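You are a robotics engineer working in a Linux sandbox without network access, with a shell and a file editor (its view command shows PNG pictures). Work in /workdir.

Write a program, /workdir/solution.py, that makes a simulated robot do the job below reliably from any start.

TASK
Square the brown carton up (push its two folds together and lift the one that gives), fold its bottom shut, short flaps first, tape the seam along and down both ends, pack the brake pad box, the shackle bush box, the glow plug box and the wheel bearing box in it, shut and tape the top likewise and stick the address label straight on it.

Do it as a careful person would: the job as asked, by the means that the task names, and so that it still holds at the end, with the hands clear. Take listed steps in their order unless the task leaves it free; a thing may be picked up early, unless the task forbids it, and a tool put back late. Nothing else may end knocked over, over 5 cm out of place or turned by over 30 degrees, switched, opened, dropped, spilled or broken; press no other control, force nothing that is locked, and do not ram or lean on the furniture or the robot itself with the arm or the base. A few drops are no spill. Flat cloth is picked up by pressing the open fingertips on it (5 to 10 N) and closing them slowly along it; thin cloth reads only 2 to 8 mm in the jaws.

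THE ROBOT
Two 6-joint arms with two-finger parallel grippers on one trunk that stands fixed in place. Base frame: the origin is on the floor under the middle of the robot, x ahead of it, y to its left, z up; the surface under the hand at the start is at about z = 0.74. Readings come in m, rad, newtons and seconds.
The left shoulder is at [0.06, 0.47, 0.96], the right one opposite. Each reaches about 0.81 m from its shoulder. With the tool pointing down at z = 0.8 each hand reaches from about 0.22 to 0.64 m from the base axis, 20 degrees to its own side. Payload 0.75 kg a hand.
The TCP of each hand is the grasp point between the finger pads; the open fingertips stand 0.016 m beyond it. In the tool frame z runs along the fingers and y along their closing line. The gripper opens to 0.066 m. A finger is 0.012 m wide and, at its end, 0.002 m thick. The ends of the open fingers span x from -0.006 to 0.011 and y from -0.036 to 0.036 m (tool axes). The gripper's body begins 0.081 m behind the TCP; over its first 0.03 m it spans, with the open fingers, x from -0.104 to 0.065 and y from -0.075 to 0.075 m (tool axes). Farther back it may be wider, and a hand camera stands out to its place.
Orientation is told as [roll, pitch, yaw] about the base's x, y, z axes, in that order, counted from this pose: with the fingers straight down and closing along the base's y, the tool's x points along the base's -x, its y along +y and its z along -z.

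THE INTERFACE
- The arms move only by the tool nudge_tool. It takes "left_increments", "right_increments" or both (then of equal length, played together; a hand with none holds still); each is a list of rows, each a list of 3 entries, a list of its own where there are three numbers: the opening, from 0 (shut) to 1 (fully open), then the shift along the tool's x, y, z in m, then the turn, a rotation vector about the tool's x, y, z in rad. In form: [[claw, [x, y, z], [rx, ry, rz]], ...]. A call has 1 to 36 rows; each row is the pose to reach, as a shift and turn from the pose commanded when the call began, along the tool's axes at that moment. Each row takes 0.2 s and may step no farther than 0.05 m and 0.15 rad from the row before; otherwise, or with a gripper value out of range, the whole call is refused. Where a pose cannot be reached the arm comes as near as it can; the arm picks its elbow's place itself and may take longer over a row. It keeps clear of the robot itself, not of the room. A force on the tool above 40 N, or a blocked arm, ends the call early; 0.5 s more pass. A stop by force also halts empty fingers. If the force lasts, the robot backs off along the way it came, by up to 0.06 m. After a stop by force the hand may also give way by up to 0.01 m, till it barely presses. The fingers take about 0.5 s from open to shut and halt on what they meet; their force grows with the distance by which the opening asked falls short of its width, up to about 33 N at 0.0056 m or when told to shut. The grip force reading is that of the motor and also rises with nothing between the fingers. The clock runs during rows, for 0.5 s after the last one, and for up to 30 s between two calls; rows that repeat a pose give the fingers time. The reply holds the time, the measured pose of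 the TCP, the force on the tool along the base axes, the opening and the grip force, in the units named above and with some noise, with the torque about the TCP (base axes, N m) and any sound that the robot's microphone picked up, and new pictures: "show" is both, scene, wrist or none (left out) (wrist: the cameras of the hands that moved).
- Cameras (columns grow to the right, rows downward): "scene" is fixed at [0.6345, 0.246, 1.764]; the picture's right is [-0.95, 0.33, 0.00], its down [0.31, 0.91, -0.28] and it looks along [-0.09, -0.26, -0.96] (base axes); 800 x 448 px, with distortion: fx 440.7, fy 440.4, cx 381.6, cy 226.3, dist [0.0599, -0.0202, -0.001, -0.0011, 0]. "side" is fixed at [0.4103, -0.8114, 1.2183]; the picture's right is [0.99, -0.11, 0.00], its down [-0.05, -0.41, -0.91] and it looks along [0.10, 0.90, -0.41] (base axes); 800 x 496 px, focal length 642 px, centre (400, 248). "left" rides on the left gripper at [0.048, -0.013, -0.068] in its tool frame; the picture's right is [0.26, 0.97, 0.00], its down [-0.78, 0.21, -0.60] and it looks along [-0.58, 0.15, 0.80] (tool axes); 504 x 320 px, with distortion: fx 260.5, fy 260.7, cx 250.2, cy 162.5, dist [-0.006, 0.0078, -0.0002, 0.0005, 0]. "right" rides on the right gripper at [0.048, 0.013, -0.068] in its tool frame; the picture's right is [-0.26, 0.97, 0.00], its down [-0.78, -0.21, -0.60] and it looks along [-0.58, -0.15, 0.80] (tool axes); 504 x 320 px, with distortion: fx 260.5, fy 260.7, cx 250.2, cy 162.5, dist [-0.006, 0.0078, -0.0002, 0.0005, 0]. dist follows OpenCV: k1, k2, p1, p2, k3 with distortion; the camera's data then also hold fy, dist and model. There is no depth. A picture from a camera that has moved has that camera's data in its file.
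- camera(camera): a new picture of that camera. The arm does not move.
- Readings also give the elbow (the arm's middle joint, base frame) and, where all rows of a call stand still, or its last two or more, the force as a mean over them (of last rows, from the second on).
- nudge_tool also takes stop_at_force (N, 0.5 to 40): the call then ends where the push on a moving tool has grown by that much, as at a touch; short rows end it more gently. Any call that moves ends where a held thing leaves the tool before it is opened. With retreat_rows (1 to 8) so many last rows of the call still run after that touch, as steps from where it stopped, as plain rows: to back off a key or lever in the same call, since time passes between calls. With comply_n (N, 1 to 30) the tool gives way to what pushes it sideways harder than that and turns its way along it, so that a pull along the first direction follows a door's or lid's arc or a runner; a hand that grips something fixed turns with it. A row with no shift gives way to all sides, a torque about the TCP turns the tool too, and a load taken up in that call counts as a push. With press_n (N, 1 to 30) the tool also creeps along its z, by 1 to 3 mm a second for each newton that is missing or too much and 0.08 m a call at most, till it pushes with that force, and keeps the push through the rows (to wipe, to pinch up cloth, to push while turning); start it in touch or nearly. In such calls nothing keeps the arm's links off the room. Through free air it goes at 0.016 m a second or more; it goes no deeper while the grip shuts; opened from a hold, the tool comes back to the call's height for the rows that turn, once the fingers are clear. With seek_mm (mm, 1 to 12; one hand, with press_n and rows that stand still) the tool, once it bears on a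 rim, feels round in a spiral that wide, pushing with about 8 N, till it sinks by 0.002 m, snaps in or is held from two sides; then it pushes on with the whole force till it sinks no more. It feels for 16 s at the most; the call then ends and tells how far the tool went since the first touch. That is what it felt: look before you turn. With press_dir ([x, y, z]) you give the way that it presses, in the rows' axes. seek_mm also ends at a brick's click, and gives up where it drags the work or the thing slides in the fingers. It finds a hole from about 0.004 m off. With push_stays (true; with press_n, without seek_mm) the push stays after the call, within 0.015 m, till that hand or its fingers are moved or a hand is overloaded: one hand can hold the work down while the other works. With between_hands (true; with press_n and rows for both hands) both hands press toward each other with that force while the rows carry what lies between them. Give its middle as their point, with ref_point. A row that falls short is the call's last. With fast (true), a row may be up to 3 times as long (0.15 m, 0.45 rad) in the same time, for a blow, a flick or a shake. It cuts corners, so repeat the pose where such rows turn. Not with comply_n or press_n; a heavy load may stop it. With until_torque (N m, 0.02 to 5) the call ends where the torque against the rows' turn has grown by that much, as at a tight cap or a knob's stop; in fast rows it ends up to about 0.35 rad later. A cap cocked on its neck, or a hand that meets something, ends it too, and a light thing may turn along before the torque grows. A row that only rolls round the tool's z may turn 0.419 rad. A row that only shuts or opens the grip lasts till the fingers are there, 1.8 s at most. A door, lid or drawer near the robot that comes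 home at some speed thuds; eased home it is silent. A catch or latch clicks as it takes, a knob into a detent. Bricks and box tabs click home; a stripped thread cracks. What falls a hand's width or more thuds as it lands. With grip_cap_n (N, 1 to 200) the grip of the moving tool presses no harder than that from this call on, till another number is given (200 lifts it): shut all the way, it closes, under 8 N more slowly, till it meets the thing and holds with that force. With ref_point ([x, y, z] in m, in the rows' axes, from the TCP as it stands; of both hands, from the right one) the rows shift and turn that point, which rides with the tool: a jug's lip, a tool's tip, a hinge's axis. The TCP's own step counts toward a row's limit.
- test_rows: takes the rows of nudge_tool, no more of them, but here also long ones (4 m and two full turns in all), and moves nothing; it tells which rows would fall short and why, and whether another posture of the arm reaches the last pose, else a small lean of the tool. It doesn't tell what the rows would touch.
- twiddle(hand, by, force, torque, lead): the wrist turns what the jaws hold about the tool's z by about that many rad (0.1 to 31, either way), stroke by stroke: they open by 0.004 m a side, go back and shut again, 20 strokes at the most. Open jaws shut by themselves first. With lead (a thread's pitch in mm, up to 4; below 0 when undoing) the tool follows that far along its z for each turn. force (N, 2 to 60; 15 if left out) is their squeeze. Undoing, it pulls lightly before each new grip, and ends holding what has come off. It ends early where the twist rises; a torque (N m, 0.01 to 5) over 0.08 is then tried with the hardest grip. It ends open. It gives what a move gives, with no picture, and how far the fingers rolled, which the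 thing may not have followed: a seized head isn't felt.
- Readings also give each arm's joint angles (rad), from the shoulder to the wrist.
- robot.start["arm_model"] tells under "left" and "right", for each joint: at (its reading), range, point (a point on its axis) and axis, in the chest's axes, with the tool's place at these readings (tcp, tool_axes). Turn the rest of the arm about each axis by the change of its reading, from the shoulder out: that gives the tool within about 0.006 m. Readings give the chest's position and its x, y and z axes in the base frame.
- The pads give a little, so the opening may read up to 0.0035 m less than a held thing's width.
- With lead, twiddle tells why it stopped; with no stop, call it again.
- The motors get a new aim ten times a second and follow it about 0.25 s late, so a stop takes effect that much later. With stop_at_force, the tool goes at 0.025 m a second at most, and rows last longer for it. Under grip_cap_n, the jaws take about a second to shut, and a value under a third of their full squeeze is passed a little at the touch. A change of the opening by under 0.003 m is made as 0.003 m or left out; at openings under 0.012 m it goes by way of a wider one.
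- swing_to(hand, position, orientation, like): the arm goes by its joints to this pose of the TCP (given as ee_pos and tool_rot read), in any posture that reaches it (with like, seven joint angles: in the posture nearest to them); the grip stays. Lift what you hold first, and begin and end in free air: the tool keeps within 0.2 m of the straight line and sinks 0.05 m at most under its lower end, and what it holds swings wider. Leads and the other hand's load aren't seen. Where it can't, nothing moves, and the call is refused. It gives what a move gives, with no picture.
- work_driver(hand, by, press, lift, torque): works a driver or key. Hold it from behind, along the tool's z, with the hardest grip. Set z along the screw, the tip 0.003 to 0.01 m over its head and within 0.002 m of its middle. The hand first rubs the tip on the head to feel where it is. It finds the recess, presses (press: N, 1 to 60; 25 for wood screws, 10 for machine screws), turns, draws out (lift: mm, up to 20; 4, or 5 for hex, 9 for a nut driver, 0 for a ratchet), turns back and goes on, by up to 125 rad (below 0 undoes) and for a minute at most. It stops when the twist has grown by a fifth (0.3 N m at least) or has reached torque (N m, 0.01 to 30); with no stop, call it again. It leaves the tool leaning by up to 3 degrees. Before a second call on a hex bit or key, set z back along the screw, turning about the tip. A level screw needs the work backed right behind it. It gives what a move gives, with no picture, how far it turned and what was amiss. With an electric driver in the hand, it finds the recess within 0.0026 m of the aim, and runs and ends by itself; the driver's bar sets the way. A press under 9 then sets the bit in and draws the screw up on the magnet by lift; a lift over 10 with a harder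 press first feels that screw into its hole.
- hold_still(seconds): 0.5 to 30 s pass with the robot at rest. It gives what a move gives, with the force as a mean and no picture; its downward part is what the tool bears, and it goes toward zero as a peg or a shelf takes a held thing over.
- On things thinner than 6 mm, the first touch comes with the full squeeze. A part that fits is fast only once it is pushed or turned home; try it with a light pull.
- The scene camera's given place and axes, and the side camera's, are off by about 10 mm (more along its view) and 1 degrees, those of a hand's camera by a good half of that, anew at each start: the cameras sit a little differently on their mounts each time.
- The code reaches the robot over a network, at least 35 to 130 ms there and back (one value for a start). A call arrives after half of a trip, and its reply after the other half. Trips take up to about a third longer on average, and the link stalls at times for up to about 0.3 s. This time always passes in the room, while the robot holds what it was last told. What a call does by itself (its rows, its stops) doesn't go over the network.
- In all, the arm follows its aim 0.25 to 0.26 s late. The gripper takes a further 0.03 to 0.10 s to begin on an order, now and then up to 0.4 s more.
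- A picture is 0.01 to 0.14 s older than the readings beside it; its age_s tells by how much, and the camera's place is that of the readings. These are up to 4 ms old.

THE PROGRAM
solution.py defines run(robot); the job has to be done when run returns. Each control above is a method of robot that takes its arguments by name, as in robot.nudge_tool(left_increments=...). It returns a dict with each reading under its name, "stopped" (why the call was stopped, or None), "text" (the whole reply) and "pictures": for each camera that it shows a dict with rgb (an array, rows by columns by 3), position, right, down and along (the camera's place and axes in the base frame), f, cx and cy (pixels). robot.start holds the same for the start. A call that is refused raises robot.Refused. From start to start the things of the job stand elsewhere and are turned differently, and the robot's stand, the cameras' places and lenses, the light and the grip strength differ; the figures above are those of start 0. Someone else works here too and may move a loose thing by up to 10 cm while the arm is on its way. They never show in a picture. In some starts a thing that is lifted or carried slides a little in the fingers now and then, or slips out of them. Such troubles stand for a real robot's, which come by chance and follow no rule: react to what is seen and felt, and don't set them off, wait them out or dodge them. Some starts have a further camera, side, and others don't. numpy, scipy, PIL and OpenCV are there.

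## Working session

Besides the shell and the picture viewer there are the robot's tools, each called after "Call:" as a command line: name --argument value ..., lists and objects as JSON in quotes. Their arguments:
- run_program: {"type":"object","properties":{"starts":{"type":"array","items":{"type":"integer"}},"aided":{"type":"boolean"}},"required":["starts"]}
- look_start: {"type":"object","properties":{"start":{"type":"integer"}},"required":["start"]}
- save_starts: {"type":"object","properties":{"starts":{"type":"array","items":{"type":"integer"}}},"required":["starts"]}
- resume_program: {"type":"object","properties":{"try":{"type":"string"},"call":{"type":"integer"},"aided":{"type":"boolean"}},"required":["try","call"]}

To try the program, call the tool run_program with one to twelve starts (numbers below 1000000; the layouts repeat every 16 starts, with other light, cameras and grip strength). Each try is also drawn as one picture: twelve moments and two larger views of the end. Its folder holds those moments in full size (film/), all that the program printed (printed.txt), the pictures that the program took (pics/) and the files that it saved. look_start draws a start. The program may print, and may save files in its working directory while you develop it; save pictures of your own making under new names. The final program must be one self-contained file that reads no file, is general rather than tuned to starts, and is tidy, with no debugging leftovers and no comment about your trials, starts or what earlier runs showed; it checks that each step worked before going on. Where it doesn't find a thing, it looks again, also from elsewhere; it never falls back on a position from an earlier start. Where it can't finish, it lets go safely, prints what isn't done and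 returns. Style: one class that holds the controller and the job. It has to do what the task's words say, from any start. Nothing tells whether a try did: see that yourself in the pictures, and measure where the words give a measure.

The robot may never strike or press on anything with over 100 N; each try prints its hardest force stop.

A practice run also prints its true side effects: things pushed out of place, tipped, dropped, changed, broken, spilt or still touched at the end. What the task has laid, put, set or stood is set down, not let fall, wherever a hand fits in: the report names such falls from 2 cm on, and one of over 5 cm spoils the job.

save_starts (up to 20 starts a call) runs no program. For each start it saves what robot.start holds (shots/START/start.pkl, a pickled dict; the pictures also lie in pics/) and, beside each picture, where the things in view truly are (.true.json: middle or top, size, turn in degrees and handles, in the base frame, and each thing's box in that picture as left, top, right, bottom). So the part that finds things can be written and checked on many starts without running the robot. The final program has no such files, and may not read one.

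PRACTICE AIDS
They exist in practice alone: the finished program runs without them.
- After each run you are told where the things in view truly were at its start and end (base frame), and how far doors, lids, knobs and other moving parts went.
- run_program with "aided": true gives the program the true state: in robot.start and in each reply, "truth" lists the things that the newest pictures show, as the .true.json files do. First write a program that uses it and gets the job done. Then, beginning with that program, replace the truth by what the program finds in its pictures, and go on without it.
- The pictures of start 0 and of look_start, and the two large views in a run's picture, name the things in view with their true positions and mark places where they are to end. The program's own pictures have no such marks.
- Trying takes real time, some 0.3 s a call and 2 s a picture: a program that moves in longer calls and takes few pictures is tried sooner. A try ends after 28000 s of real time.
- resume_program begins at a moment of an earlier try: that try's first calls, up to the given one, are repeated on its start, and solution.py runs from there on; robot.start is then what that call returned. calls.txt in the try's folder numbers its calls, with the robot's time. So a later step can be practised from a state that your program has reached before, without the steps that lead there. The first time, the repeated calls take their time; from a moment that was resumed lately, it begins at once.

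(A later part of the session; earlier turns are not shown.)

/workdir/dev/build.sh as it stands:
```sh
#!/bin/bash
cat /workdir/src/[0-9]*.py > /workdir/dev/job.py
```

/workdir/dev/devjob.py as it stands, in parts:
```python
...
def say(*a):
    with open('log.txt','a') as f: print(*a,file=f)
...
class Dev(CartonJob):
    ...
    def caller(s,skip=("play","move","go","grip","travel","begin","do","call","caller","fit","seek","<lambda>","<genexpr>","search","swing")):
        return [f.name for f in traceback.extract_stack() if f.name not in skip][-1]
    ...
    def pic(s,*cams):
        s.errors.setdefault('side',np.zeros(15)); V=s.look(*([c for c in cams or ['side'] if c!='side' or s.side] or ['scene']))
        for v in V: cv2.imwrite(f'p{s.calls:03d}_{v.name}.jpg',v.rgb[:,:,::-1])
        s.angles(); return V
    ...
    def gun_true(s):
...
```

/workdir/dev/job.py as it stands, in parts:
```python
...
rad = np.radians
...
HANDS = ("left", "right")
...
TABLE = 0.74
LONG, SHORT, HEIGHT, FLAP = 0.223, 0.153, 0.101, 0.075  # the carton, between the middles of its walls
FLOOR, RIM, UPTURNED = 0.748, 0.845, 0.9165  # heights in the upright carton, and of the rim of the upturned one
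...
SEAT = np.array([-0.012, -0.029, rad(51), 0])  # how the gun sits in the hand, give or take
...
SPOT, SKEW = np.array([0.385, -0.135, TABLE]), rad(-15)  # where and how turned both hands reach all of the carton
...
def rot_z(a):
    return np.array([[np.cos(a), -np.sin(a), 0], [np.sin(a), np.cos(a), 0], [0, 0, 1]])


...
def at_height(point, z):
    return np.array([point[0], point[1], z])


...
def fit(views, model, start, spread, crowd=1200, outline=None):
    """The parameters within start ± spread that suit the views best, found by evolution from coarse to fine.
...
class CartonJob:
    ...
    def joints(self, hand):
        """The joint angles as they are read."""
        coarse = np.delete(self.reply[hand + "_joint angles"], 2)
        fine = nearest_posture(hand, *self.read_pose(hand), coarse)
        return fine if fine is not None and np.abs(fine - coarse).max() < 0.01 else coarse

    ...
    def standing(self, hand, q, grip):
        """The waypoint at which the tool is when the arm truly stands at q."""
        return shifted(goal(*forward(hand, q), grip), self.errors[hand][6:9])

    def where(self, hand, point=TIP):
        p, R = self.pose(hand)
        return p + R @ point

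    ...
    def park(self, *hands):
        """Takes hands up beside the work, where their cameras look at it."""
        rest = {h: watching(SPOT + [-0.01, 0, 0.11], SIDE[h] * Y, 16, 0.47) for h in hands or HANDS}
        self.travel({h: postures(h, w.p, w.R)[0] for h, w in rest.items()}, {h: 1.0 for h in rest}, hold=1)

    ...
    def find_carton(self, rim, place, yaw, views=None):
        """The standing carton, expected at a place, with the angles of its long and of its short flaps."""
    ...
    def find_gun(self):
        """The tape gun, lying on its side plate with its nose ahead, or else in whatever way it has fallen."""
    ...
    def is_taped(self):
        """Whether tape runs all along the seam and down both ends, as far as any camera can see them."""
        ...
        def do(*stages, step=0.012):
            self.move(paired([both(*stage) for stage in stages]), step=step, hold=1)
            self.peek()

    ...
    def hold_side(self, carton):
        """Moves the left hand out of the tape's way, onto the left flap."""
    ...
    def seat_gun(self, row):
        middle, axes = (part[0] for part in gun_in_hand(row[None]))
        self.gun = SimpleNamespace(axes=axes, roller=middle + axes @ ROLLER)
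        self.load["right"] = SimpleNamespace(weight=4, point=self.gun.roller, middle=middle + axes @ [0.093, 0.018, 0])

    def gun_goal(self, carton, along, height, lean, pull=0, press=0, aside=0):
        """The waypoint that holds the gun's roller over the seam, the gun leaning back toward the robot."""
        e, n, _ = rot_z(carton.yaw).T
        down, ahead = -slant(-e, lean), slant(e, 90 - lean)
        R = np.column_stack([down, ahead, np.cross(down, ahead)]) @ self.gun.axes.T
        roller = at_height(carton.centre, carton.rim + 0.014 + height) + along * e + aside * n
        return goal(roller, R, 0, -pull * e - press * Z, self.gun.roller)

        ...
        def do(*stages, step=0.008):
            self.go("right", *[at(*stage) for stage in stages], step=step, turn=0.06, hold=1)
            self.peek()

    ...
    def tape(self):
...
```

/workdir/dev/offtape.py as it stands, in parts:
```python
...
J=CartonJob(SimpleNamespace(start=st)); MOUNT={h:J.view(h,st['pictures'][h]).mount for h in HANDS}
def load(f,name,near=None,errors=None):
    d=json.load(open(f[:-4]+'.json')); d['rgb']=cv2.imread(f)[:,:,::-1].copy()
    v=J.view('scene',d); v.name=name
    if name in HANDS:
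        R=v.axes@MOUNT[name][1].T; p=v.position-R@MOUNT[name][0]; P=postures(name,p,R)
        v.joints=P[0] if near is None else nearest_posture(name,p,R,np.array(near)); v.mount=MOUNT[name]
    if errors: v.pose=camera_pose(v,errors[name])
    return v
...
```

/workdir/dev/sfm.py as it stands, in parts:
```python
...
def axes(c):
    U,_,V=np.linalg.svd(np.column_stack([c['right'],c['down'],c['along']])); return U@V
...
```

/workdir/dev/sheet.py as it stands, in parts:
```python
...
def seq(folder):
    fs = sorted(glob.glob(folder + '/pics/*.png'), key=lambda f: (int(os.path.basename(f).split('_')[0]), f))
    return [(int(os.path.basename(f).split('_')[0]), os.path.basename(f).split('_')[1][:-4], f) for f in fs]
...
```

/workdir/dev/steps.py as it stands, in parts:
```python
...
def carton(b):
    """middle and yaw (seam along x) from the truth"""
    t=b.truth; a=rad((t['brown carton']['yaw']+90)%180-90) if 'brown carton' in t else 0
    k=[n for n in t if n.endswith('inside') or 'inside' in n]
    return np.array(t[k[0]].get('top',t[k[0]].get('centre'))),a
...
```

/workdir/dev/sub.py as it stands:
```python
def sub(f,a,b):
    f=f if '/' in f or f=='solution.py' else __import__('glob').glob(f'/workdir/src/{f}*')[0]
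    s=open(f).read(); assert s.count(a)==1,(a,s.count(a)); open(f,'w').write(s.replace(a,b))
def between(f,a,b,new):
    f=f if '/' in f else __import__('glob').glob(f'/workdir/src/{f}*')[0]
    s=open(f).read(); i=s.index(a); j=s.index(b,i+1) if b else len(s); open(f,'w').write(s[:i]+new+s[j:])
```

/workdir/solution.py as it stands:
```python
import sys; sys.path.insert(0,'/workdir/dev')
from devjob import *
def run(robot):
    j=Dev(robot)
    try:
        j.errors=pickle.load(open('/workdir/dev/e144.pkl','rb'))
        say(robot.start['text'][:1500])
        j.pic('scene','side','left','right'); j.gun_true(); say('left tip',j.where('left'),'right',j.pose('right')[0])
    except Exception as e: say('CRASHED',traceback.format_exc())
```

Call:
resume_program --try "142_start144" --call 175 --aided true

```text
start 144: the program ran to its end; ended at 360 s after 3 calls; force stops 0; side effects: tape gun is still touched; carton back bottom is still touched; carton front bottom is still touched; picture: runs/143_start144/film.png
truly, at the start (base frame, m): brown carton middle [0.443, -0.035, 0.742], turned -93.0 degrees; brake pad box middle [0.378, 0.154, 0.759], turned -174.0 degrees; brown carton inside top [0.398, -0.033, 0.818], turned -93.0 degrees; shackle bush box middle [0.668, 0.313, 0.76], turned -154.0 degrees; glow plug box middle [0.472, 0.165, 0.752], turned -85.0 degrees; wheel bearing box middle [0.551, 0.189, 0.751], turned 22.0 degrees; address label middle [0.443, 0.309, 0.815], turned -83.0 degrees; brown carton back bottom flap middle [0.346, -0.18, 0.751], turned to 0.0 degrees (shut 90.0, open 0.0); brown carton front bottom flap middle [0.354, -0.03, 0.742], turned to 0.0 degrees (shut 90.0, open 0.0); brown carton left bottom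 flap middle [0.36, 0.004, 0.748], turned to 0.0 degrees (shut 90.0, open 0.0); brown carton right bottom flap middle [0.349, -0.215, 0.744], turned to -0.0 degrees (shut 90.0, open 0.0); brown carton back wall middle [0.435, -0.185, 0.751], turned to 178.0 degrees (shut 90.0, open 0.0); brown carton left wall middle [0.445, 0.0, 0.748], turned to 2.0 degrees (shut 90.0, open 0.0); brown carton right wall middle [0.433, -0.22, 0.744], turned to 2.0 degrees (shut 90.0, open 0.0); brown carton back top flap middle [0.524, -0.189, 0.751], turned to 0.0 degrees (shut 90.0, open 0.0); brown carton front top flap middle [0.532, -0.04, 0.742], turned to 0.0 degrees (shut 90.0, open 0.0)
truly, at the end (base frame, m): brown carton middle [0.363, -0.193, 0.866], turned -16.0 degrees; brake pad box middle [0.378, 0.154, 0.759], turned -174.0 degrees; brown carton inside top [0.385, -0.12, 0.911], turned -16.0 degrees; shackle bush box middle [0.668, 0.313, 0.76], turned -154.0 degrees; glow plug box middle [0.472, 0.165, 0.752], turned -85.0 degrees; wheel bearing box middle [0.551, 0.189, 0.751], turned 22.0 degrees; address label middle [0.443, 0.309, 0.815], turned -83.0 degrees; brown carton front bottom flap middle [0.374, -0.157, 0.917], turned to 90.3 degrees (shut 90.0, open 0.0); brown carton back bottom flap middle [0.4, -0.084, 0.917], turned to 90.3 degrees (shut 90.0, open 0.0); brown carton left bottom flap middle [0.316, -0.101, 0.913], turned to 90.1 degrees (shut 90.0, open 0.0); brown carton right bottom flap middle [0.458, -0.139, 0.913], turned to 90.1 degrees (shut 90.0, open 0.0); red tape gun middle [0.495, -0.171, 1.053], turned -20.0 degrees; brown carton back wall middle [0.411, -0.047, 0.866], turned to 92.0 degrees (shut 90.0, open 0.0); brown carton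 left wall middle [0.28, -0.089, 0.866], turned to 88.0 degrees (shut 90.0, open 0.0); brown carton right wall middle [0.494, -0.151, 0.866], turned to 88.0 degrees (shut 90.0, open 0.0); brown carton front top flap middle [0.364, -0.193, 0.778], turned to 0.9 degrees (shut 90.0, open 0.0)
truly, parts that move: brown carton back bottom flap turns from 90 (shut) to 0 (open) degrees: 0 at the start, -2.5 to 90.3 on the way, 90.3 at the end; brown carton front bottom flap turns from 90 (shut) to 0 (open) degrees: 0 at the start, 0 to 90.3 on the way, 90.3 at the end; brown carton left bottom flap turns from 90 (shut) to 0 (open) degrees: 0 at the start, 0 to 163.8 on the way, 90.1 at the end; brown carton right bottom flap turns from 90 (shut) to 0 (open) degrees: -0 at the start, -0 to 164 on the way, 90.1 at the end; brown carton back wall turns from 90 (shut) to 0 (open) degrees: 178 at the start, 45 to 178 on the way, 92 at the end; brown carton left wall turns from 90 (shut) to 0 (open) degrees: 2 at the start, 2 to 135 on the way, 88 at the end; brown carton right wall turns from 90 (shut) to 0 (open) degrees: 2 at the start, 2 to 135 on the way, 88 at the end; brown carton back top flap turns from 90 (shut) to 0 (open) degrees: 0 at the start, -0.2 to 1.5 on the way, 0.3 at the end
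```

```bash
cd /workdir; cp dev/final_v142.py solution.py; cat runs/143_start144/log.txt | cut -c1-330; ls runs/143_start144; python3 - <<'P'
import cv2,glob,numpy as np
I=[cv2.resize(cv2.imread(f),(700,420)) for f in sorted(glob.glob('/workdir/runs/143_start144/p0*.jpg'))]
while len(I)<4: I.append(I[0]*0)
cv2.imwrite('/tmp/a.jpg',np.vstack([np.hstack(I[:2]),np.hstack(I[2:4])]))
P
```

```text
clock: 359.3
left_ee_pos: [0.3721, -0.1212, 0.9313]
left_tool_rot: [0.03, 0.808, 2.747]
left_ft_force: [0.8, -2.8, 24.5]
left_wrist_torque: [0.01, -0.24, 0.0]
left_opening: 0.0661
left_gripper_force: 0.0
left_joint angles: [1.243, 0.845, 0.0, 0.878, -0.71, 0.929, -2.014]
left_elbow: [0.145, 0.2199, 1.1151]
right_ee_pos: [0.4589, -0.1525, 1.1138]
right_tool_rot: [-0.293, -0.611, 1.44]
right_ft_force: [16.7, 1.3, -1.0]
right_wrist_torque: [-0.5, -1.59, 0.08]
right_opening: 0.0232
right_gripper_force: 33.7
right_joint angles: [0.583, 0.113, 0.0, 1.395, 0.269, 1.016, -0.833]
right_elbow: [0.1379, -0.4188, 1.2511]
right joints allow a turn about the tool's z of: [3.84, -2.269]
chest position: [-0.0, -0.0001, 0.96]
chest axes: [[1.0, 0.0, 0.0], [0.0, 1.0, 0.0], [0.0, 0.0, 1.0]]
heard: rip
     carton [ 0.387 -0.12   0.866] long [ 0.96 -0.28  0.  ] up [ 0. -0. -1.] shear 88.0 bb=90 fb=90 lb=90 rb=90 ft=1 res 0.001
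     roller [ 0.498 -0.175  0.902] along 122 left -22 up -29 lean 21 d 54.0 gx.y -0.102 hp [-0.008  0.004 -0.021]
left tip [ 0.386 -0.129  0.924] right [ 0.458 -0.153  1.113]
calls.txt
film
film.png
log.txt
p003_left.jpg
p003_right.jpg
p003_scene.jpg
pics
printed.txt
solution.py
```

View /tmp/a.jpg

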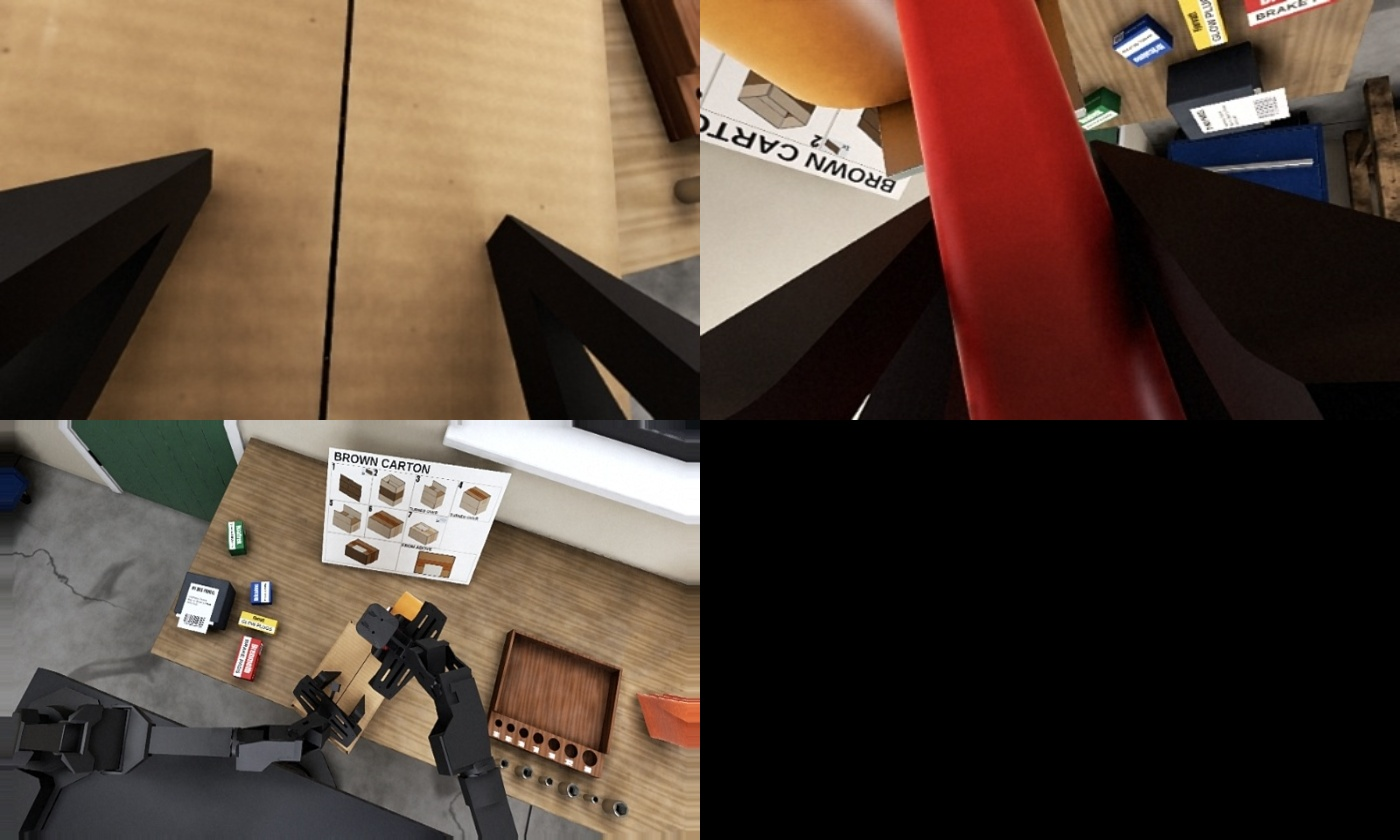

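```bash
cd /workdir; for f in $(ls -d runs/1[23][0-9]_start*/log.txt | tail -40); do grep "run_tape r:" $f | awk -v f=$f '{a[NR]=$5" "$6} END{ if(NR>=7) print f, a[2],"|",a[3],"|",a[4],"|",a[5],"|",a[6],"|",a[7]}'; done | cut -c6-200; python3 - <<'P'
import sys,pickle; sys.path.insert(0,'/workdir/dev')
from offtape import *
np.set_printoptions(precision=4,suppress=True)
folder='/workdir/runs/142_start144'; e=pickle.load(open('/workdir/dev/e144.pkl','rb'))
print([ (n,c) for n,c,f in seq(folder) if 185<n<195])
P
```

```text
126_start64/log.txt e[0,2,0] F[-12,-4,-8] | e[-8,13,-5] F[19,4,0] | e[-9,14,1] F[12,6,2] | e[-4,2,9] F[6,2,11] | e[-3,1,8] F[6,3,11] | e[-1,0,-6] F[2,-1,6]
126_start65/log.txt e[-2,0,-1] F[-10,-4,-8] | e[-9,10,-6] F[16,3,-1] | e[-10,14,-1] F[11,5,2] | e[-4,2,1] F[5,2,9] | e[-2,1,1] F[6,2,8] | e[-3,-2,-10] F[1,-2,1]
126_start66/log.txt e[-1,0,-1] F[-13,-6,-10] | e[-5,5,-3] F[18,2,1] | e[-10,13,0] F[12,6,1] | e[-4,2,0] F[5,2,9] | e[-2,0,0] F[6,2,8] | e[-2,-2,-7] F[2,0,4]
127_start83/log.txt e[-1,1,-1] F[-13,-5,-10] | e[-6,8,-2] F[18,3,0] | e[-9,12,0] F[8,5,-2] | e[-4,2,2] F[5,2,9] | e[-2,0,1] F[6,2,9] | e[-2,-1,-6] F[1,0,6]
127_start85/log.txt e[0,2,0] F[-12,-4,-8] | e[-4,8,-3] F[17,1,-2] | e[-9,12,-1] F[11,5,1] | e[-3,3,2] F[6,2,10] | e[-3,1,2] F[5,1,9] | e[-3,-1,-8] F[2,-4,2]
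127_start88/log.txt e[-1,1,-1] F[-12,-4,-8] | e[-4,6,-2] F[17,2,0] | e[-9,13,0] F[10,4,1] | e[-4,2,1] F[5,1,8] | e[-2,0,1] F[5,1,9] | e[-1,-1,-8] F[3,-3,4]
127_start89/log.txt e[-1,1,-1] F[-14,-6,-10] | e[-5,6,-3] F[18,2,0] | e[-9,11,0] F[13,5,1] | e[-3,2,0] F[6,1,8] | e[-3,1,0] F[6,2,9] | e[-2,-1,-8] F[2,-4,3]
127_start90/log.txt e[-2,1,0] F[-11,-3,-8] | e[-5,8,-3] F[16,1,-2] | e[-9,12,-1] F[6,2,-2] | e[-4,2,1] F[4,2,8] | e[-2,1,0] F[5,2,10] | e[-2,-1,-8] F[1,-3,3]
127_start91/log.txt e[-2,2,-1] F[-10,-4,-8] | e[-6,8,-3] F[15,0,-2] | e[-9,13,-2] F[10,4,1] | e[-3,2,3] F[5,2,11] | e[-2,1,2] F[5,2,9] | e[-3,0,-7] F[2,-4,1]
129_start90/log.txt e[-1,2,0] F[-11,-4,-6] | e[-5,6,-3] F[15,1,-3] | e[-9,13,-1] F[9,4,-2] | e[-3,2,-1] F[5,0,8] | e[-2,1,-1] F[6,2,6] | e[-3,0,-7] F[2,-4,2]
130_start100/log.txt e[-2,1,-2] F[-10,-4,-9] | e[-5,7,-5] F[13,1,-2] | e[-9,14,-1] F[9,5,-1] | e[-3,1,1] F[5,2,8] | e[-3,1,1] F[5,1,9] | e[-2,-1,-7] F[1,0,4]
130_start103/log.txt e[0,1,-1] F[-14,-6,-10] | e[-5,8,-3] F[19,3,1] | e[-10,14,0] F[12,5,2] | e[-4,2,0] F[6,2,9] | e[-2,0,0] F[6,2,8] | e[-2,-1,-7] F[1,-1,4]
130_start86/log.txt e[-1,1,0] F[-14,-4,-9] | e[-4,6,-3] F[17,2,0] | e[-10,13,-1] F[12,5,2] | e[-3,2,4] F[6,1,10] | e[-2,1,4] F[6,2,10] | e[-1,-1,-6] F[1,0,6]
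130_start92/log.txt e[-2,2,-1] F[-11,-5,-8] | e[-5,8,-3] F[17,2,-2] | e[-10,13,0] F[12,4,1] | e[-4,2,1] F[5,1,8] | e[-3,1,1] F[5,2,10] | e[-7,1,-16] F[0,-1,-2]
130_start93/log.txt e[-2,0,0] F[-11,-4,-8] | e[-8,11,-3] F[17,3,-1] | e[-9,13,1] F[11,5,1] | e[-4,2,1] F[4,2,10] | e[-3,1,1] F[5,2,8] | e[-9,1,-14] F[1,-2,-4]
130_start94/log.txt e[0,1,-1] F[-11,-4,-8] | e[-5,7,-4] F[16,2,-1] | e[-8,13,-1] F[10,5,0] | e[-5,2,0] F[3,1,6] | e[-2,1,1] F[6,2,8] | e[-3,0,-6] F[0,0,4]
130_start95/log.txt e[-1,1,0] F[-14,-5,-10] | e[-7,11,-3] F[18,3,0] | e[-9,13,1] F[11,5,2] | e[-4,2,1] F[5,3,10] | e[-2,1,2] F[6,1,10] | e[-2,-1,-9] F[1,-5,1]
130_start98/log.txt e[1,0,0] F[-13,-5,-10] | e[-6,11,-3] F[17,3,0] | e[-10,12,-1] F[8,4,-2] | e[-3,1,4] F[6,2,11] | e[-2,2,4] F[6,3,10] | e[-4,2,-8] F[2,-5,0]
131_start93/log.txt e[-2,1,1] F[-11,-4,-6] | e[-8,11,-3] F[16,3,-5] | e[-7,9,-2] F[14,2,-4] | e[-11,15,5] F[11,2,1] | e[-10,11,0] F[10,4,-2] | e[-4,6,-4] F[10,4,-1]
134_start109/log.txt e[-1,2,1] F[-12,-4,-8] | e[-4,5,0] F[17,2,-1] | e[-10,13,0] F[11,5,1] | e[-3,0,3] F[6,2,9] | e[-1,-2,-8] F[2,-4,3] | e[-2,0,1] F[2,-5,-5]
134_start111/log.txt e[-1,1,1] F[-11,-4,-8] | e[-8,10,-2] F[17,2,-1] | e[-10,12,1] F[13,6,2] | e[-3,1,1] F[6,2,10] | e[-2,-2,-10] F[1,-3,2] | e[-3,1,0] F[3,-6,-6]
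134_start112/log.txt e[-2,0,-1] F[-14,-4,-8] | e[-6,8,-3] F[15,1,-2] | e[-10,12,0] F[9,3,-1] | e[-2,0,2] F[5,1,9] | e[-2,-1,-7] F[1,-3,3] | e[-4,0,0] F[2,-5,-6]
134_start113/log.txt e[-1,1,0] F[-11,-4,-8] | e[-8,10,-5] F[16,2,0] | e[-9,12,-1] F[11,5,1] | e[-3,1,1] F[5,1,8] | e[-2,-2,-11] F[2,-5,0] | e[-2,1,1] F[2,-4,-5]
134_start117/log.txt e[1,1,-1] F[-11,-4,-7] | e[-6,13,-3] F[15,2,-2] | e[-10,13,-1] F[11,3,0] | e[-2,1,2] F[6,2,9] | e[-4,-1,-9] F[3,-3,2] | e[-2,1,-1] F[2,-5,-4]
134_start119/log.txt e[-1,1,-2] F[-15,-6,-9] | e[-7,12,-4] F[18,3,-1] | e[-10,13,-1] F[12,6,3] | e[-2,1,0] F[6,3,8] | e[-4,0,-8] F[1,0,4] | e[-3,0,-2] F[3,-7,-6]
[(189, 'left'), (191, 'left')]
```

```bash
cd /workdir; grep -h "held_gun" -A1 runs/13[04]_start*/log.txt | grep -v "^--" | cut -c1-190 | head -24; python3 - <<'P'
import sys,pickle; sys.path.insert(0,'/workdir/dev')
from offtape import *
np.set_printoptions(precision=4,suppress=True)
folder='/workdir/runs/142_start144'; e=pickle.load(open('/workdir/dev/e144.pkl','rb'))
S={n:(c,f) for n,c,f in seq(folder)}
V=[load(S[n][1],S[n][0],None,e) for n in (170,171,172)]
F=fit(V,partial(standing_carton,rim=UPTURNED),np.r_[0.39,-0.135,SKEW,rad([90,15,50,15,50])],np.r_[0.04,0.04,0.2,0.14,rad([80,65,80,65])],1500); print(F.row[:2],np.degrees(F.row[2:]),F.quality)
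c=SimpleNamespace(centre=at_height(F.row,TABLE),yaw=F.row[2],rim=UPTURNED); J.seat_gun(SEAT); w=J.gun_goal(c,0.04,0.08,15)
for near in (None,[0,0,1,2,-1,2],[0,0,1,-2,-1,-2]):
    V=[load(S[n][1],'left',near,e) for n in (189,191)]
    f=fit(V,partial(held_gun,p=w.p,R=w.R),SEAT,[0.025,0.025,rad(20),rad(4)],3000); print(f.row[:2],np.degrees(f.row[2:]),f.quality)
    J.seat_gun(f.row); g=J.gun_goal(c,LONG/2+0.0135-0.07,0,14,2,10,-0.003); print('goal tcp',g.p,'roller in tool',J.gun.roller)
J.seat_gun(np.array([-0.008,-0.021,rad(54),0])); print('true-ish',J.gun.roller)
P
```

```text
   ~ measure_gun held_gun 2 [-0.011 -0.033] 49 q0.66 roller [ 0.421 -0.158  1.014] d 49.4
168 t353 park l:[0.373,0.14,1.123] e[0,0,-2] F[-6,5,-3] o0.066
   ~ measure_gun held_gun 2 [-0.013 -0.029] 50 q0.69 roller [ 0.435 -0.136  1.012] d 50.3
166 t330 park l:[0.375,0.145,1.127] e[-1,-1,0] F[-6,4,-4] o0.066
   ~ measure_gun held_gun 2 [-0.013 -0.03 ] 50 q0.68 roller [ 0.436 -0.148  0.94 ] d 50.0
508 t1020 park l:[0.376,0.145,1.127] e[0,0,0] F[-5,4,-4] o0.066
   ~ measure_gun held_gun 2 [-0.013 -0.031] 52 q0.64 roller [ 0.428 -0.146  1.012] d 51.5
166 t333 park l:[0.376,0.139,1.123] e[1,0,-1] F[-6,5,-4] o0.066
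   ~ measure_gun held_gun 2 [-0.014 -0.032] 51 q0.68 roller [ 0.431 -0.149  0.943] d 50.9
425 t867 park l:[0.375,0.139,1.124] e[0,0,-1] F[-6,5,-5] o0.066
   ~ measure_gun held_gun 2 [-0.013 -0.033] 50 q0.63 roller [ 0.423 -0.145  1.014] d 50.2
166 t336 park l:[0.372,0.139,1.122] e[0,0,-1] F[-5,4,-3] o0.066
   ~ measure_gun held_gun 2 [-0.013 -0.031] 50 q0.65 roller [ 0.423 -0.145  1.013] d 49.7
228 t476 park l:[0.371,0.139,1.123] e[0,0,0] F[-4,5,-4] o0.066
   ~ measure_gun held_gun 2 [-0.015 -0.03 ] 50 q0.63 roller [ 0.426 -0.141  1.013] d 50.4
290 t618 park l:[0.372,0.139,1.123] e[0,0,0] F[-6,4,-4] o0.066
   ~ measure_gun held_gun 2 [-0.013 -0.032] 50 q0.64 roller [ 0.426 -0.143  1.014] d 49.7
352 t758 park l:[0.371,0.138,1.123] e[0,0,0] F[-4,2,-2] o0.066
   ~ measure_gun held_gun 2 [-0.013 -0.03 ] 51 q0.60 roller [ 0.429 -0.148  0.942] d 51.0
657 t1392 park l:[0.371,0.138,1.123] e[-1,0,0] F[-6,5,-4] o0.066
   ~ measure_gun held_gun 2 [-0.013 -0.033] 50 q0.61 roller [ 0.426 -0.154  0.944] d 49.9
719 t1538 park l:[0.371,0.138,1.123] e[-1,-1,0] F[-2,1,0] o0.066
   ~ measure_gun held_gun 2 [-0.014 -0.032] 50 q0.66 roller [ 0.427 -0.154  0.944] d 49.5
781 t1685 park l:[0.372,0.138,1.123] e[0,0,0] F[-7,4,-5] o0.066
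[ 0.3988 -0.129 ] [-16.5445  87.1288  46.6723  86.4009  44.3762  82.2791] 0.8307347555935116
[-0.0128 -0.0317] [52.0459 -1.005 ] 0.5265291898577873
goal tcp [ 0.4378 -0.1339  1.1347] roller in tool [0.1313 0.0371 0.1531]
[-0.0048 -0.0359] [48.3956  4.    ] 0.3888364260284496
goal tcp [ 0.4377 -0.1226  1.1369] roller in tool [0.1523 0.0165 0.1412]
[-0.0048 -0.0359] [48.3956  4.    ] 0.3888364260284496
goal tcp [ 0.4377 -0.1226  1.1369] roller in tool [0.1523 0.0165 0.1412]
true-ish [0.1301 0.033  0.1691]
```

```bash
cd /workdir; sed -n 138,160p runs/142_start144/calls.txt | awk '{printf "%s %s %s| ", $1,$2,substr($4,1,1)}'; python3 - <<'P'
import sys; sys.path.insert(0,'/workdir/dev')
from sub import sub,between
between('64','        do((end, -0.012, 0, 7, -2, -0.011)','        self.hold_side(carton)','''        for rise in (0, 0.014, 0.028):  # the gun may have slid in the jaws, so that its roller hangs lower
            do((end, -0.012, 0, 7, -2, -0.011), (end - 0.002, 0.008 + rise, 4, 4, -2, -0.014))
            do((end - 0.014 - rise / 2, 0.01 + rise, 6, 2, 0, -0.011), (end - 0.022 - rise / 2, 0, 8, 2, 10, -0.008), (end - 0.05, 0, 11.5, 2, 10, -0.005))
            aim = self.aim["right"]
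            behind, _, above = (self.where("right", self.gun.roller) - aim.p - aim.R @ self.gun.roller) @ rot_z(carton.yaw)
            if behind < 0.016:
                break
        else:
            raise RuntimeError("the roller does not get over the far edge")
        self.gun.roller += max(above - 0.004, 0) * self.gun.axes[:, 0]
        do((end - 0.07, 0, 14, 2, 10, -0.003))
''')
P
bash dev/build.sh; cat > solution.py <<'P'
import sys; sys.path.insert(0,'/workdir/dev')
from devjob import *
class D(Dev):
    def measure_gun(s,c):
        super().measure_gun(c); s.gun.roller-=0.017*s.gun.axes[:,0]
    def peek(s):
        if s.caller(('caller','peek','do')) in s.peeking:
            a=s.aim['right']; say('      miss',np.round(1e3*(s.where('right',s.gun.roller)-a.p-a.R@s.gun.roller)@rot_z(s.carton.yaw)),s.gun.roller)
            s.pic('scene'); s.gun_true()
def run(robot):
    j=D(robot); j.peeking=('run_tape',)
    try:
        j.errors=pickle.load(open('/workdir/dev/e144.pkl','rb'))
        for h in HANDS: j.posture[h]=j.joints(h)+j.errors[h][:6]; j.aim[h]=j.standing(h,j.posture[h],1.0); j.adrift.add(h)
        j.park()
        j.spot=np.array([0.395,-0.129,TABLE]); j.gun_rest=j.find_gun(); j.park()
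        j.find_carton(UPTURNED,j.spot,SKEW)
        j.tape(); j.park(); say('taped',j.is_taped()); j.pic('scene')
    except Exception as e: say('CRASHED',traceback.format_exc())
P
cp solution.py dev/sol_climb.py
```

```text
138 278.0 c| 139 278.1 c| 140 279.9 n| 141 283.2 n| 142 285.0 n| 143 290.9 n| 144 292.9 n| 145 293.0 c| 146 293.0 c| 147 293.1 c| 148 297.1 n| 149 297.2 c| 150 297.3 c| 151 297.3 c| 152 300.6 n| 153 300.7 c| 154 300.8 c| 155 303.3 n| 156 306.5 n| 157 310.3 n| 158 311.5 n| 159 313.3 n| 160 317.1 n| 
```

```bash
cd /workdir && ls dev src && cat solution.py | head -80 && wc -l dev/final_v142.py
```

```text
dev:
__pycache__
base0.py
build.sh
cal.py
calx.py
caly.py
calz.py
core.py
crop.py
design.py
devjob.py
dr.py
dry.py
dry2.py
e139.pkl
e144.pkl
e155.pkl
ends.py
ev1.py
ev2.py
ev3.py
ev4.py
ev5.py
ev6.py
ev7.py
ev8.py
ev9.py
fg.py
fg2.py
final.sh
final_v135.py
final_v138.py
final_v140.py
final_v142.py
fitarm.py
fl.py
fl2.py
fric.py
full.py
grid.py
gunv.py
job.py
job_old.py
keys.py
lay.py
lg.sh
mont.py
off.py
offtape.py
ortho.py
pics.py
plot.py
recal.py
rect.py
reg.py
roll.py
sfm.py
sheet.py
show.sh
sol_all.py
sol_climb.py
sol_drop.py
sol_fetch.py
sol_probe.py
src_126
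src_130
steps.py
sub.py
sum.py
t.py
top.py
vw.py

src:
00_head.py
10_math.py
15_shapes.py
20_calib.py
30_vision.py
40_control.py
50_find.py
60_square.py
62_flaps.py
64_tape.py
66_flip.py
70_pack.py
80_label.py
90_job.py
import sys; sys.path.insert(0,'/workdir/dev')
from devjob import *
class D(Dev):
    def measure_gun(s,c):
        super().measure_gun(c); s.gun.roller-=0.017*s.gun.axes[:,0]
    def peek(s):
        if s.caller(('caller','peek','do')) in s.peeking:
            a=s.aim['right']; say('      miss',np.round(1e3*(s.where('right',s.gun.roller)-a.p-a.R@s.gun.roller)@rot_z(s.carton.yaw)),s.gun.roller)
            s.pic('scene'); s.gun_true()
def run(robot):
    j=D(robot); j.peeking=('run_tape',)
    try:
        j.errors=pickle.load(open('/workdir/dev/e144.pkl','rb'))
        for h in HANDS: j.posture[h]=j.joints(h)+j.errors[h][:6]; j.aim[h]=j.standing(h,j.posture[h],1.0); j.adrift.add(h)
        j.park()
        j.spot=np.array([0.395,-0.129,TABLE]); j.gun_rest=j.find_gun(); j.park()
        j.find_carton(UPTURNED,j.spot,SKEW)
        j.tape(); j.park(); say('taped',j.is_taped()); j.pic('scene')
    except Exception as e: say('CRASHED',traceback.format_exc())
1854 dev/final_v142.py
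```

```bash
cd /workdir && cat src/64_tape.py
```

```text
    # ---- Taping

    def hold_flaps(self, carton):
        """Presses both long flaps shut with the open left hand, from the near end."""
        def pressing(turn, height, force):
            point = at_height(carton.centre, carton.rim + 0.002 + height) - 0.01 * e + aside * n
            return goal(point, tool(slant(rot_z(rad(turn)) @ -X, 46), Z), 1, -force * Z, TIP)

        (e, n, _), aside = rot_z(carton.yaw).T, 0
        for _ in range(3):
            way = self.easiest("left", [[self.within_reach("left", pressing(turn, 0.09, 0)), pressing(turn, 0.03, 4),
                                         pressing(turn, 0.002, 18)] for turn in (-22, -26, -30, -34)])
            self.begin({"left": way})
            self.go("left", *way, step=0.012, hold=1)
            astray = (self.pose("left")[0] - way[-1].p) @ n
            if abs(astray) < 0.006:
                return
            self.go("left", *way[1::-1], step=0.02)  # a finger has missed its flap, whose edge pushes the hand away
            aside -= 0.005 * np.sign(astray)
        raise RuntimeError("the long flaps do not go down together")

    def hold_side(self, carton):
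        """Moves the left hand out of the tape's way, onto the left flap."""
        e, n, _ = rot_z(carton.yaw).T
        R = tool(slant(n, 52), Z)

        def pressing(out, height, force):
            return goal(at_height(carton.centre, carton.rim + 0.002 + height) + out * n, R, 0, -force * Z, TIP)

        self.go("left", shifted(self.aim["left"], 0.035 * Z - 0.02 * e))
        self.go("left", shifted(self.aim["left"], 0.1 * n, 0))
        way = [pressing(0.08, 0.035, 0), pressing(0.058, 0.008, 0), pressing(0.058, 0.003, 18)]
        self.begin({"left": way})
        self.go("left", *way, step=0.012)

    def gun_arc(self, gun):
        """From the grasp of the lying gun to where it hangs clear, its nose staying on the table meanwhile."""
        for turn in rad([0, 2, -2, 4, -4, 6, -6, 8, -8, 10, -10]):  # the last joint cannot point the camera outward
            nose = at_height(gun.centre, TABLE) + rot_z(gun.yaw) @ (0.041 * X + 0.207 * rot_z(turn) @ X)
            ways = [(rot_z(gun.yaw + turn * (1 + share)) @ X, 82 - 55 * share) for share in np.linspace(0, 1, 7)]
            arc = [goal(nose + 0.209 * slant(-along, angle), tool(Z, along), 0) for along, angle in ways]
            arc += [shifted(arc[-1], 0.04 * Z), shifted(arc[-1], 0.17 * Z - 0.1 * ways[-1][0])]
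            q, least = self.plan("right", arc)
            if least > 0.05 and q[4] > 0:
                return arc
        raise RuntimeError("the tape gun lies out of reach")

    def take_gun(self, gun):
        """Lifts the gun in a light grip, so that it tips until its handle rests on the palm."""
        arc = self.gun_arc(gun)
        way = [shifted(arc[0], 0.08 * Z, 0.75), shifted(arc[0], ZERO, 0.75)]
        self.begin({"right": way + arc}, gun)
        self.go("right", *way, step=0.015, hold=1)
        self.grip("right", 0, hold=5, grip_cap_n=13)
        if not self.holds("right", 0.024):
            raise RuntimeError("the tape gun is not in the jaws")
        self.load["right"], self.gun_out = SimpleNamespace(weight=3, point=ZERO, middle=ZERO), True
        self.go("right", *arc[1:-1], step=0.018, hold=1)
        self.grip("right", 0, hold=2, grip_cap_n=200)
        self.go("right", arc[-1])

    def put_gun_back(self):
        """Lays the gun down a little short of its place, since it slides forward as it tips back."""
        arc = [shifted(w, -0.007 * rot_z(self.gun_rest.yaw) @ X) for w in self.gun_arc(self.gun_rest)[::-1]]
        self.begin({"right": arc})
        self.go("right", arc[1])
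        self.go("right", arc[2], step=0.012, grip_cap_n=13)
        self.load["right"] = None
        self.go("right", *arc[3:], step=0.015, hold=1)
        self.grip("right", 0.75, grip_cap_n=200)
        self.gun_out = False
        self.go("right", shifted(self.aim["right"], 0.12 * Z))

    def right_gun(self, gun):
        """Hangs a fallen gun from its handle, turns it round and lays it down in its place, by way of its edge if need be."""
        def rising(handle, axes, yaw, camera, lean):
            """The grip's way while the gun rolls up onto its nose."""
            way, across = [], rot_z(yaw) @ Y
            turn = spin((rad(70 - lean / 4) + np.arcsin(axes[2, 0])) / 8 * across)
            for share in np.linspace(0, 1, 9):
                handle = at_height(handle, TABLE - (gun_hull() @ axes[2]).min())
                pivot = handle + axes @ (ROLL if on_edge else ROLLER)
                R = spin(-rad(lean) * share * across) @ tool(Z, rot_z(camera) @ X)
                way.append(self.within_reach("right", goal(handle - 0.02 * axes[:, 0], R, 0, by=0.007 * Z), ZERO))
                handle, axes = pivot + turn @ (handle - pivot), turn @ axes
            return way

        def carrying(side, twist, turn):
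            yaw = self.gun_rest.yaw + rad(turn + 12 * on_edge)
            axes = rot_z(yaw) @ (rot_y(rad(-20)) @ rot_x(-np.pi / 2) if on_edge else np.eye(3))
            handle = self.gun_rest.handle + on_edge * np.array([-0.015, 0.06, 0])
            first, last = ((angle - outward) % (2 * np.pi) + outward for angle in (gun.yaw + side + rad(twist), yaw + side + reverse))
            up, down = rising(gun.handle, gun.axes, gun.yaw, first, 0), rising(handle, axes, yaw, last, 32)[::-1]
            round_ = [self.within_reach("right", goal(at_height(blend(up[-1], down[0], share).p, 1.07), tool(Z, rot_z(camera) @ X), 0))
                      for share, camera in np.linspace((0, first), (1, last), 7)]
            hinge, tilt = at_height(down[-1].p, TABLE) - 0.025 * rot_z(yaw) @ Y, spin(rad(36) * on_edge * rot_z(yaw) @ X)
            return up + round_ + [shifted(down[0], 0.04 * Z)] + down + [goal(hinge + tilt @ (down[-1].p - hinge), tilt @ down[-1].R, 0)]

        on_edge, reverse = abs(gun.axes[2, 2]) < 0.7, np.pi * ((rot_z(gun.yaw) @ Y @ gun.axes)[1:].sum() < 0)
        outward = np.arctan2(*(gun.handle - SHOULDER["right"])[1::-1])
        way = self.easiest("right", [carrying(side, twist, turn) for twist, turn, side in product((0, 14, -14), (0, -14, 14), (0, np.pi))])
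        reach = [self.within_reach("right", shifted(way[0], 0.12 * Z, 0.9)), shifted(way[0], ZERO, 0.9)]
        self.begin({"right": reach + way}, gun)
        self.go("right", *reach, step=0.015, hold=1)
        self.grip("right", 0, hold=5, grip_cap_n=13)
        self.peek()
        if not self.holds("right", 0.032 if on_edge else 0.024):
            raise RuntimeError("the tape gun is not in the jaws")
        self.go("right", *way[1:10], step=0.018, hold=3)
        self.peek()
        self.grip("right", 0, hold=2, grip_cap_n=200)
        self.go("right", *way[10:18], step=0.02)
        self.peek()
        self.go("right", *way[18:], step=0.015, hold=1, grip_cap_n=13)
        self.peek()
        self.grip("right", 0.8, grip_cap_n=200)
        self.peek()
        self.go("right", *[shifted(self.aim["right"], rise * Z - 0.04 * self.aim["right"].R[:, 2]) for rise in (0, 0.1)], step=0.015)

    def fetch_gun(self, gun, outward, by):
        """Slides a fallen gun away from the shoulder, or toward it, by the neck of its handle."""
        def held(side, twist, move, grip):
            R = tool(slant(outward, 10 if by > 0 else 0), rot_z(gun.yaw + side + rad(twist)) @ X)
            return self.within_reach("right", goal(gun.handle + 0.03 * gun.axes[:, 0] + move, R, grip, by=0.007 * Z), ZERO)

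        shift = by * outward
        stages = (0.12 * Z, 0.9), (ZERO, 0.9), (ZERO, 0), (shift / 2, 0), (shift, 0), (shift, 0.9), (shift + 0.12 * Z, 0.9)
        way = self.easiest("right", [[held(side, twist, *stage) for stage in stages] for twist, side in product((0, 14, -14), (0, np.pi))])
        self.begin({"right": way}, gun)
        self.go("right", *way[:2], step=0.015, hold=1)
        self.grip("right", 0, hold=5, grip_cap_n=13)
        self.peek()
        self.go("right", *way[3:5], step=0.012, hold=1)
        self.peek()
        self.grip("right", 0.9, grip_cap_n=200)
        self.go("right", way[-1], step=0.02)

    def ready_gun(self):
        """The gun, lying as the hand has to take it."""
        for _ in range(5):
            gun = self.find_gun()
            outward = at_height(gun.handle - SHOULDER["right"], 0)
            distance = np.linalg.norm(outward)
            if not 0.235 < distance < 0.55:
                self.fetch_gun(gun, unit(outward), np.clip(distance, 0.29, 0.47) - distance)
            elif gun.axes[2, 2] < 0.97 or abs(gun.yaw) > rad(30):
                self.right_gun(gun)
            else:
                return gun
        raise RuntimeError("the tape gun does not lie ready")

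    def seat_gun(self, row):
        middle, axes = (part[0] for part in gun_in_hand(row[None]))
        self.gun = SimpleNamespace(axes=axes, roller=middle + axes @ ROLLER)
        self.load["right"] = SimpleNamespace(weight=4, point=self.gun.roller, middle=middle + axes @ [0.093, 0.018, 0])

    def gun_goal(self, carton, along, height, lean, pull=0, press=0, aside=0):
        """The waypoint that holds the gun's roller over the seam, the gun leaning back toward the robot."""
        e, n, _ = rot_z(carton.yaw).T
        down, ahead = -slant(-e, lean), slant(e, 90 - lean)
        R = np.column_stack([down, ahead, np.cross(down, ahead)]) @ self.gun.axes.T
        roller = at_height(carton.centre, carton.rim + 0.014 + height) + along * e + aside * n
        return goal(roller, R, 0, -pull * e - press * Z, self.gun.roller)

    def measure_gun(self, carton):
        """Holds the gun up as for taping, and sees with the left hand's camera how it sits in the jaws."""
        self.seat_gun(SEAT)
        beside, over = self.gun_goal(carton, 0.085, 0.08, 15, aside=-0.24), self.gun_goal(carton, 0.04, 0.08, 15)
        self.begin({"right": [beside, over, self.gun_goal(carton, -LONG / 2, -0.058, 50)]})
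        self.go("right", over, hold=1)
        views = []
        for turn, lean in ((-20, 70), (45, 55)):
            self.begin({"left": [watching(at_height(self.spot, carton.rim + 0.16), rot_z(rad(turn)) @ Y, lean, 0.33)]}, hold=1)
            views += self.look("left")
        p, R = self.pose("right")
        found = fit(views, partial(held_gun, p=p, R=R), SEAT, [0.025, 0.025, rad(20), rad(4)], 3000)
        self.park("left")
        self.go("right", beside)
        if found.quality < 0.45:
            raise RuntimeError("the tape gun does not sit in the jaws as it should")
        self.seat_gun(found.row)

    def run_tape(self, carton):
        end, at = LONG / 2 + 0.0135, partial(self.gun_goal, carton)

        def do(*stages, step=0.008):
            self.go("right", *[at(*stage) for stage in stages], step=step, turn=0.06, hold=1)
            self.peek()

        approach = [at(end - 0.04, 0.0, 15, aside=-0.24), at(end + 0.02, -0.04, 2, aside=-0.13), at(end + 0.015, -0.054, -1)]
        self.begin({"right": approach + [at(0, 0, 16), at(-end, -0.052, 62)]})
        self.go("right", *approach, step=0.02, turn=0.08, hold=1)
        self.peek()
        # The soft shoulder lets the roller stray sideways under load, so the stages aim off by as much.
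        self.heard = ""
        do((end, -0.054, -5, 8, 0, -0.008))
        do((end, -0.035, -3, 8, -1, -0.009))
        if "rip" not in self.heard:
            raise RuntimeError("the tape has not caught on the far end")
        self.heard = ""
        for rise in (0, 0.014, 0.028):  # the gun may have slid in the jaws, so that its roller hangs lower
            do((end, -0.012, 0, 7, -2, -0.011), (end - 0.002, 0.008 + rise, 4, 4, -2, -0.014))
            do((end - 0.014 - rise / 2, 0.01 + rise, 6, 2, 0, -0.011), (end - 0.022 - rise / 2, 0, 8, 2, 10, -0.008), (end - 0.05, 0, 11.5, 2, 10, -0.005))
            aim = self.aim["right"]
            behind, _, above = (self.where("right", self.gun.roller) - aim.p - aim.R @ self.gun.roller) @ rot_z(carton.yaw)
            if behind < 0.016:
                break
        else:
            raise RuntimeError("the roller does not get over the far edge")
        self.gun.roller += max(above - 0.004, 0) * self.gun.axes[:, 0]
        do((end - 0.07, 0, 14, 2, 10, -0.003))
        self.hold_side(carton)
        if "snap" in self.heard:
            raise RuntimeError("the tape has parted")
        do((0.02, 0, 16, 2, 10), (-0.04, 0, 20, 2, 10, 0.003), (-end + 0.01, 0, 44, 1, 10, 0.007))
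        do((-end - 0.012, 0.002, 47, 1, 3, 0.003), (-end - 0.028, 0, 52, 1, 0))
        do((-end - 0.02, -0.022, 60, 0, 1), (-end - 0.008, -0.031, 62, 0, 1), (-end, -0.032, 62, -7, 1, 0.002))
        do((-end, -0.052, 62, -7, 2, 0.004))
        do((-end, -0.052, 42, -7, 2, 0.004))
        do((-end, -0.052, 32, -7, 2, 0.004))
        do((-end - 0.045, -0.052, 32), (-end - 0.05, 0.02, 22))
        self.go("right", at(-end - 0.04, 0.075, 15, aside=-0.03), at(-0.06, 0.08, 15, aside=-0.22))
```

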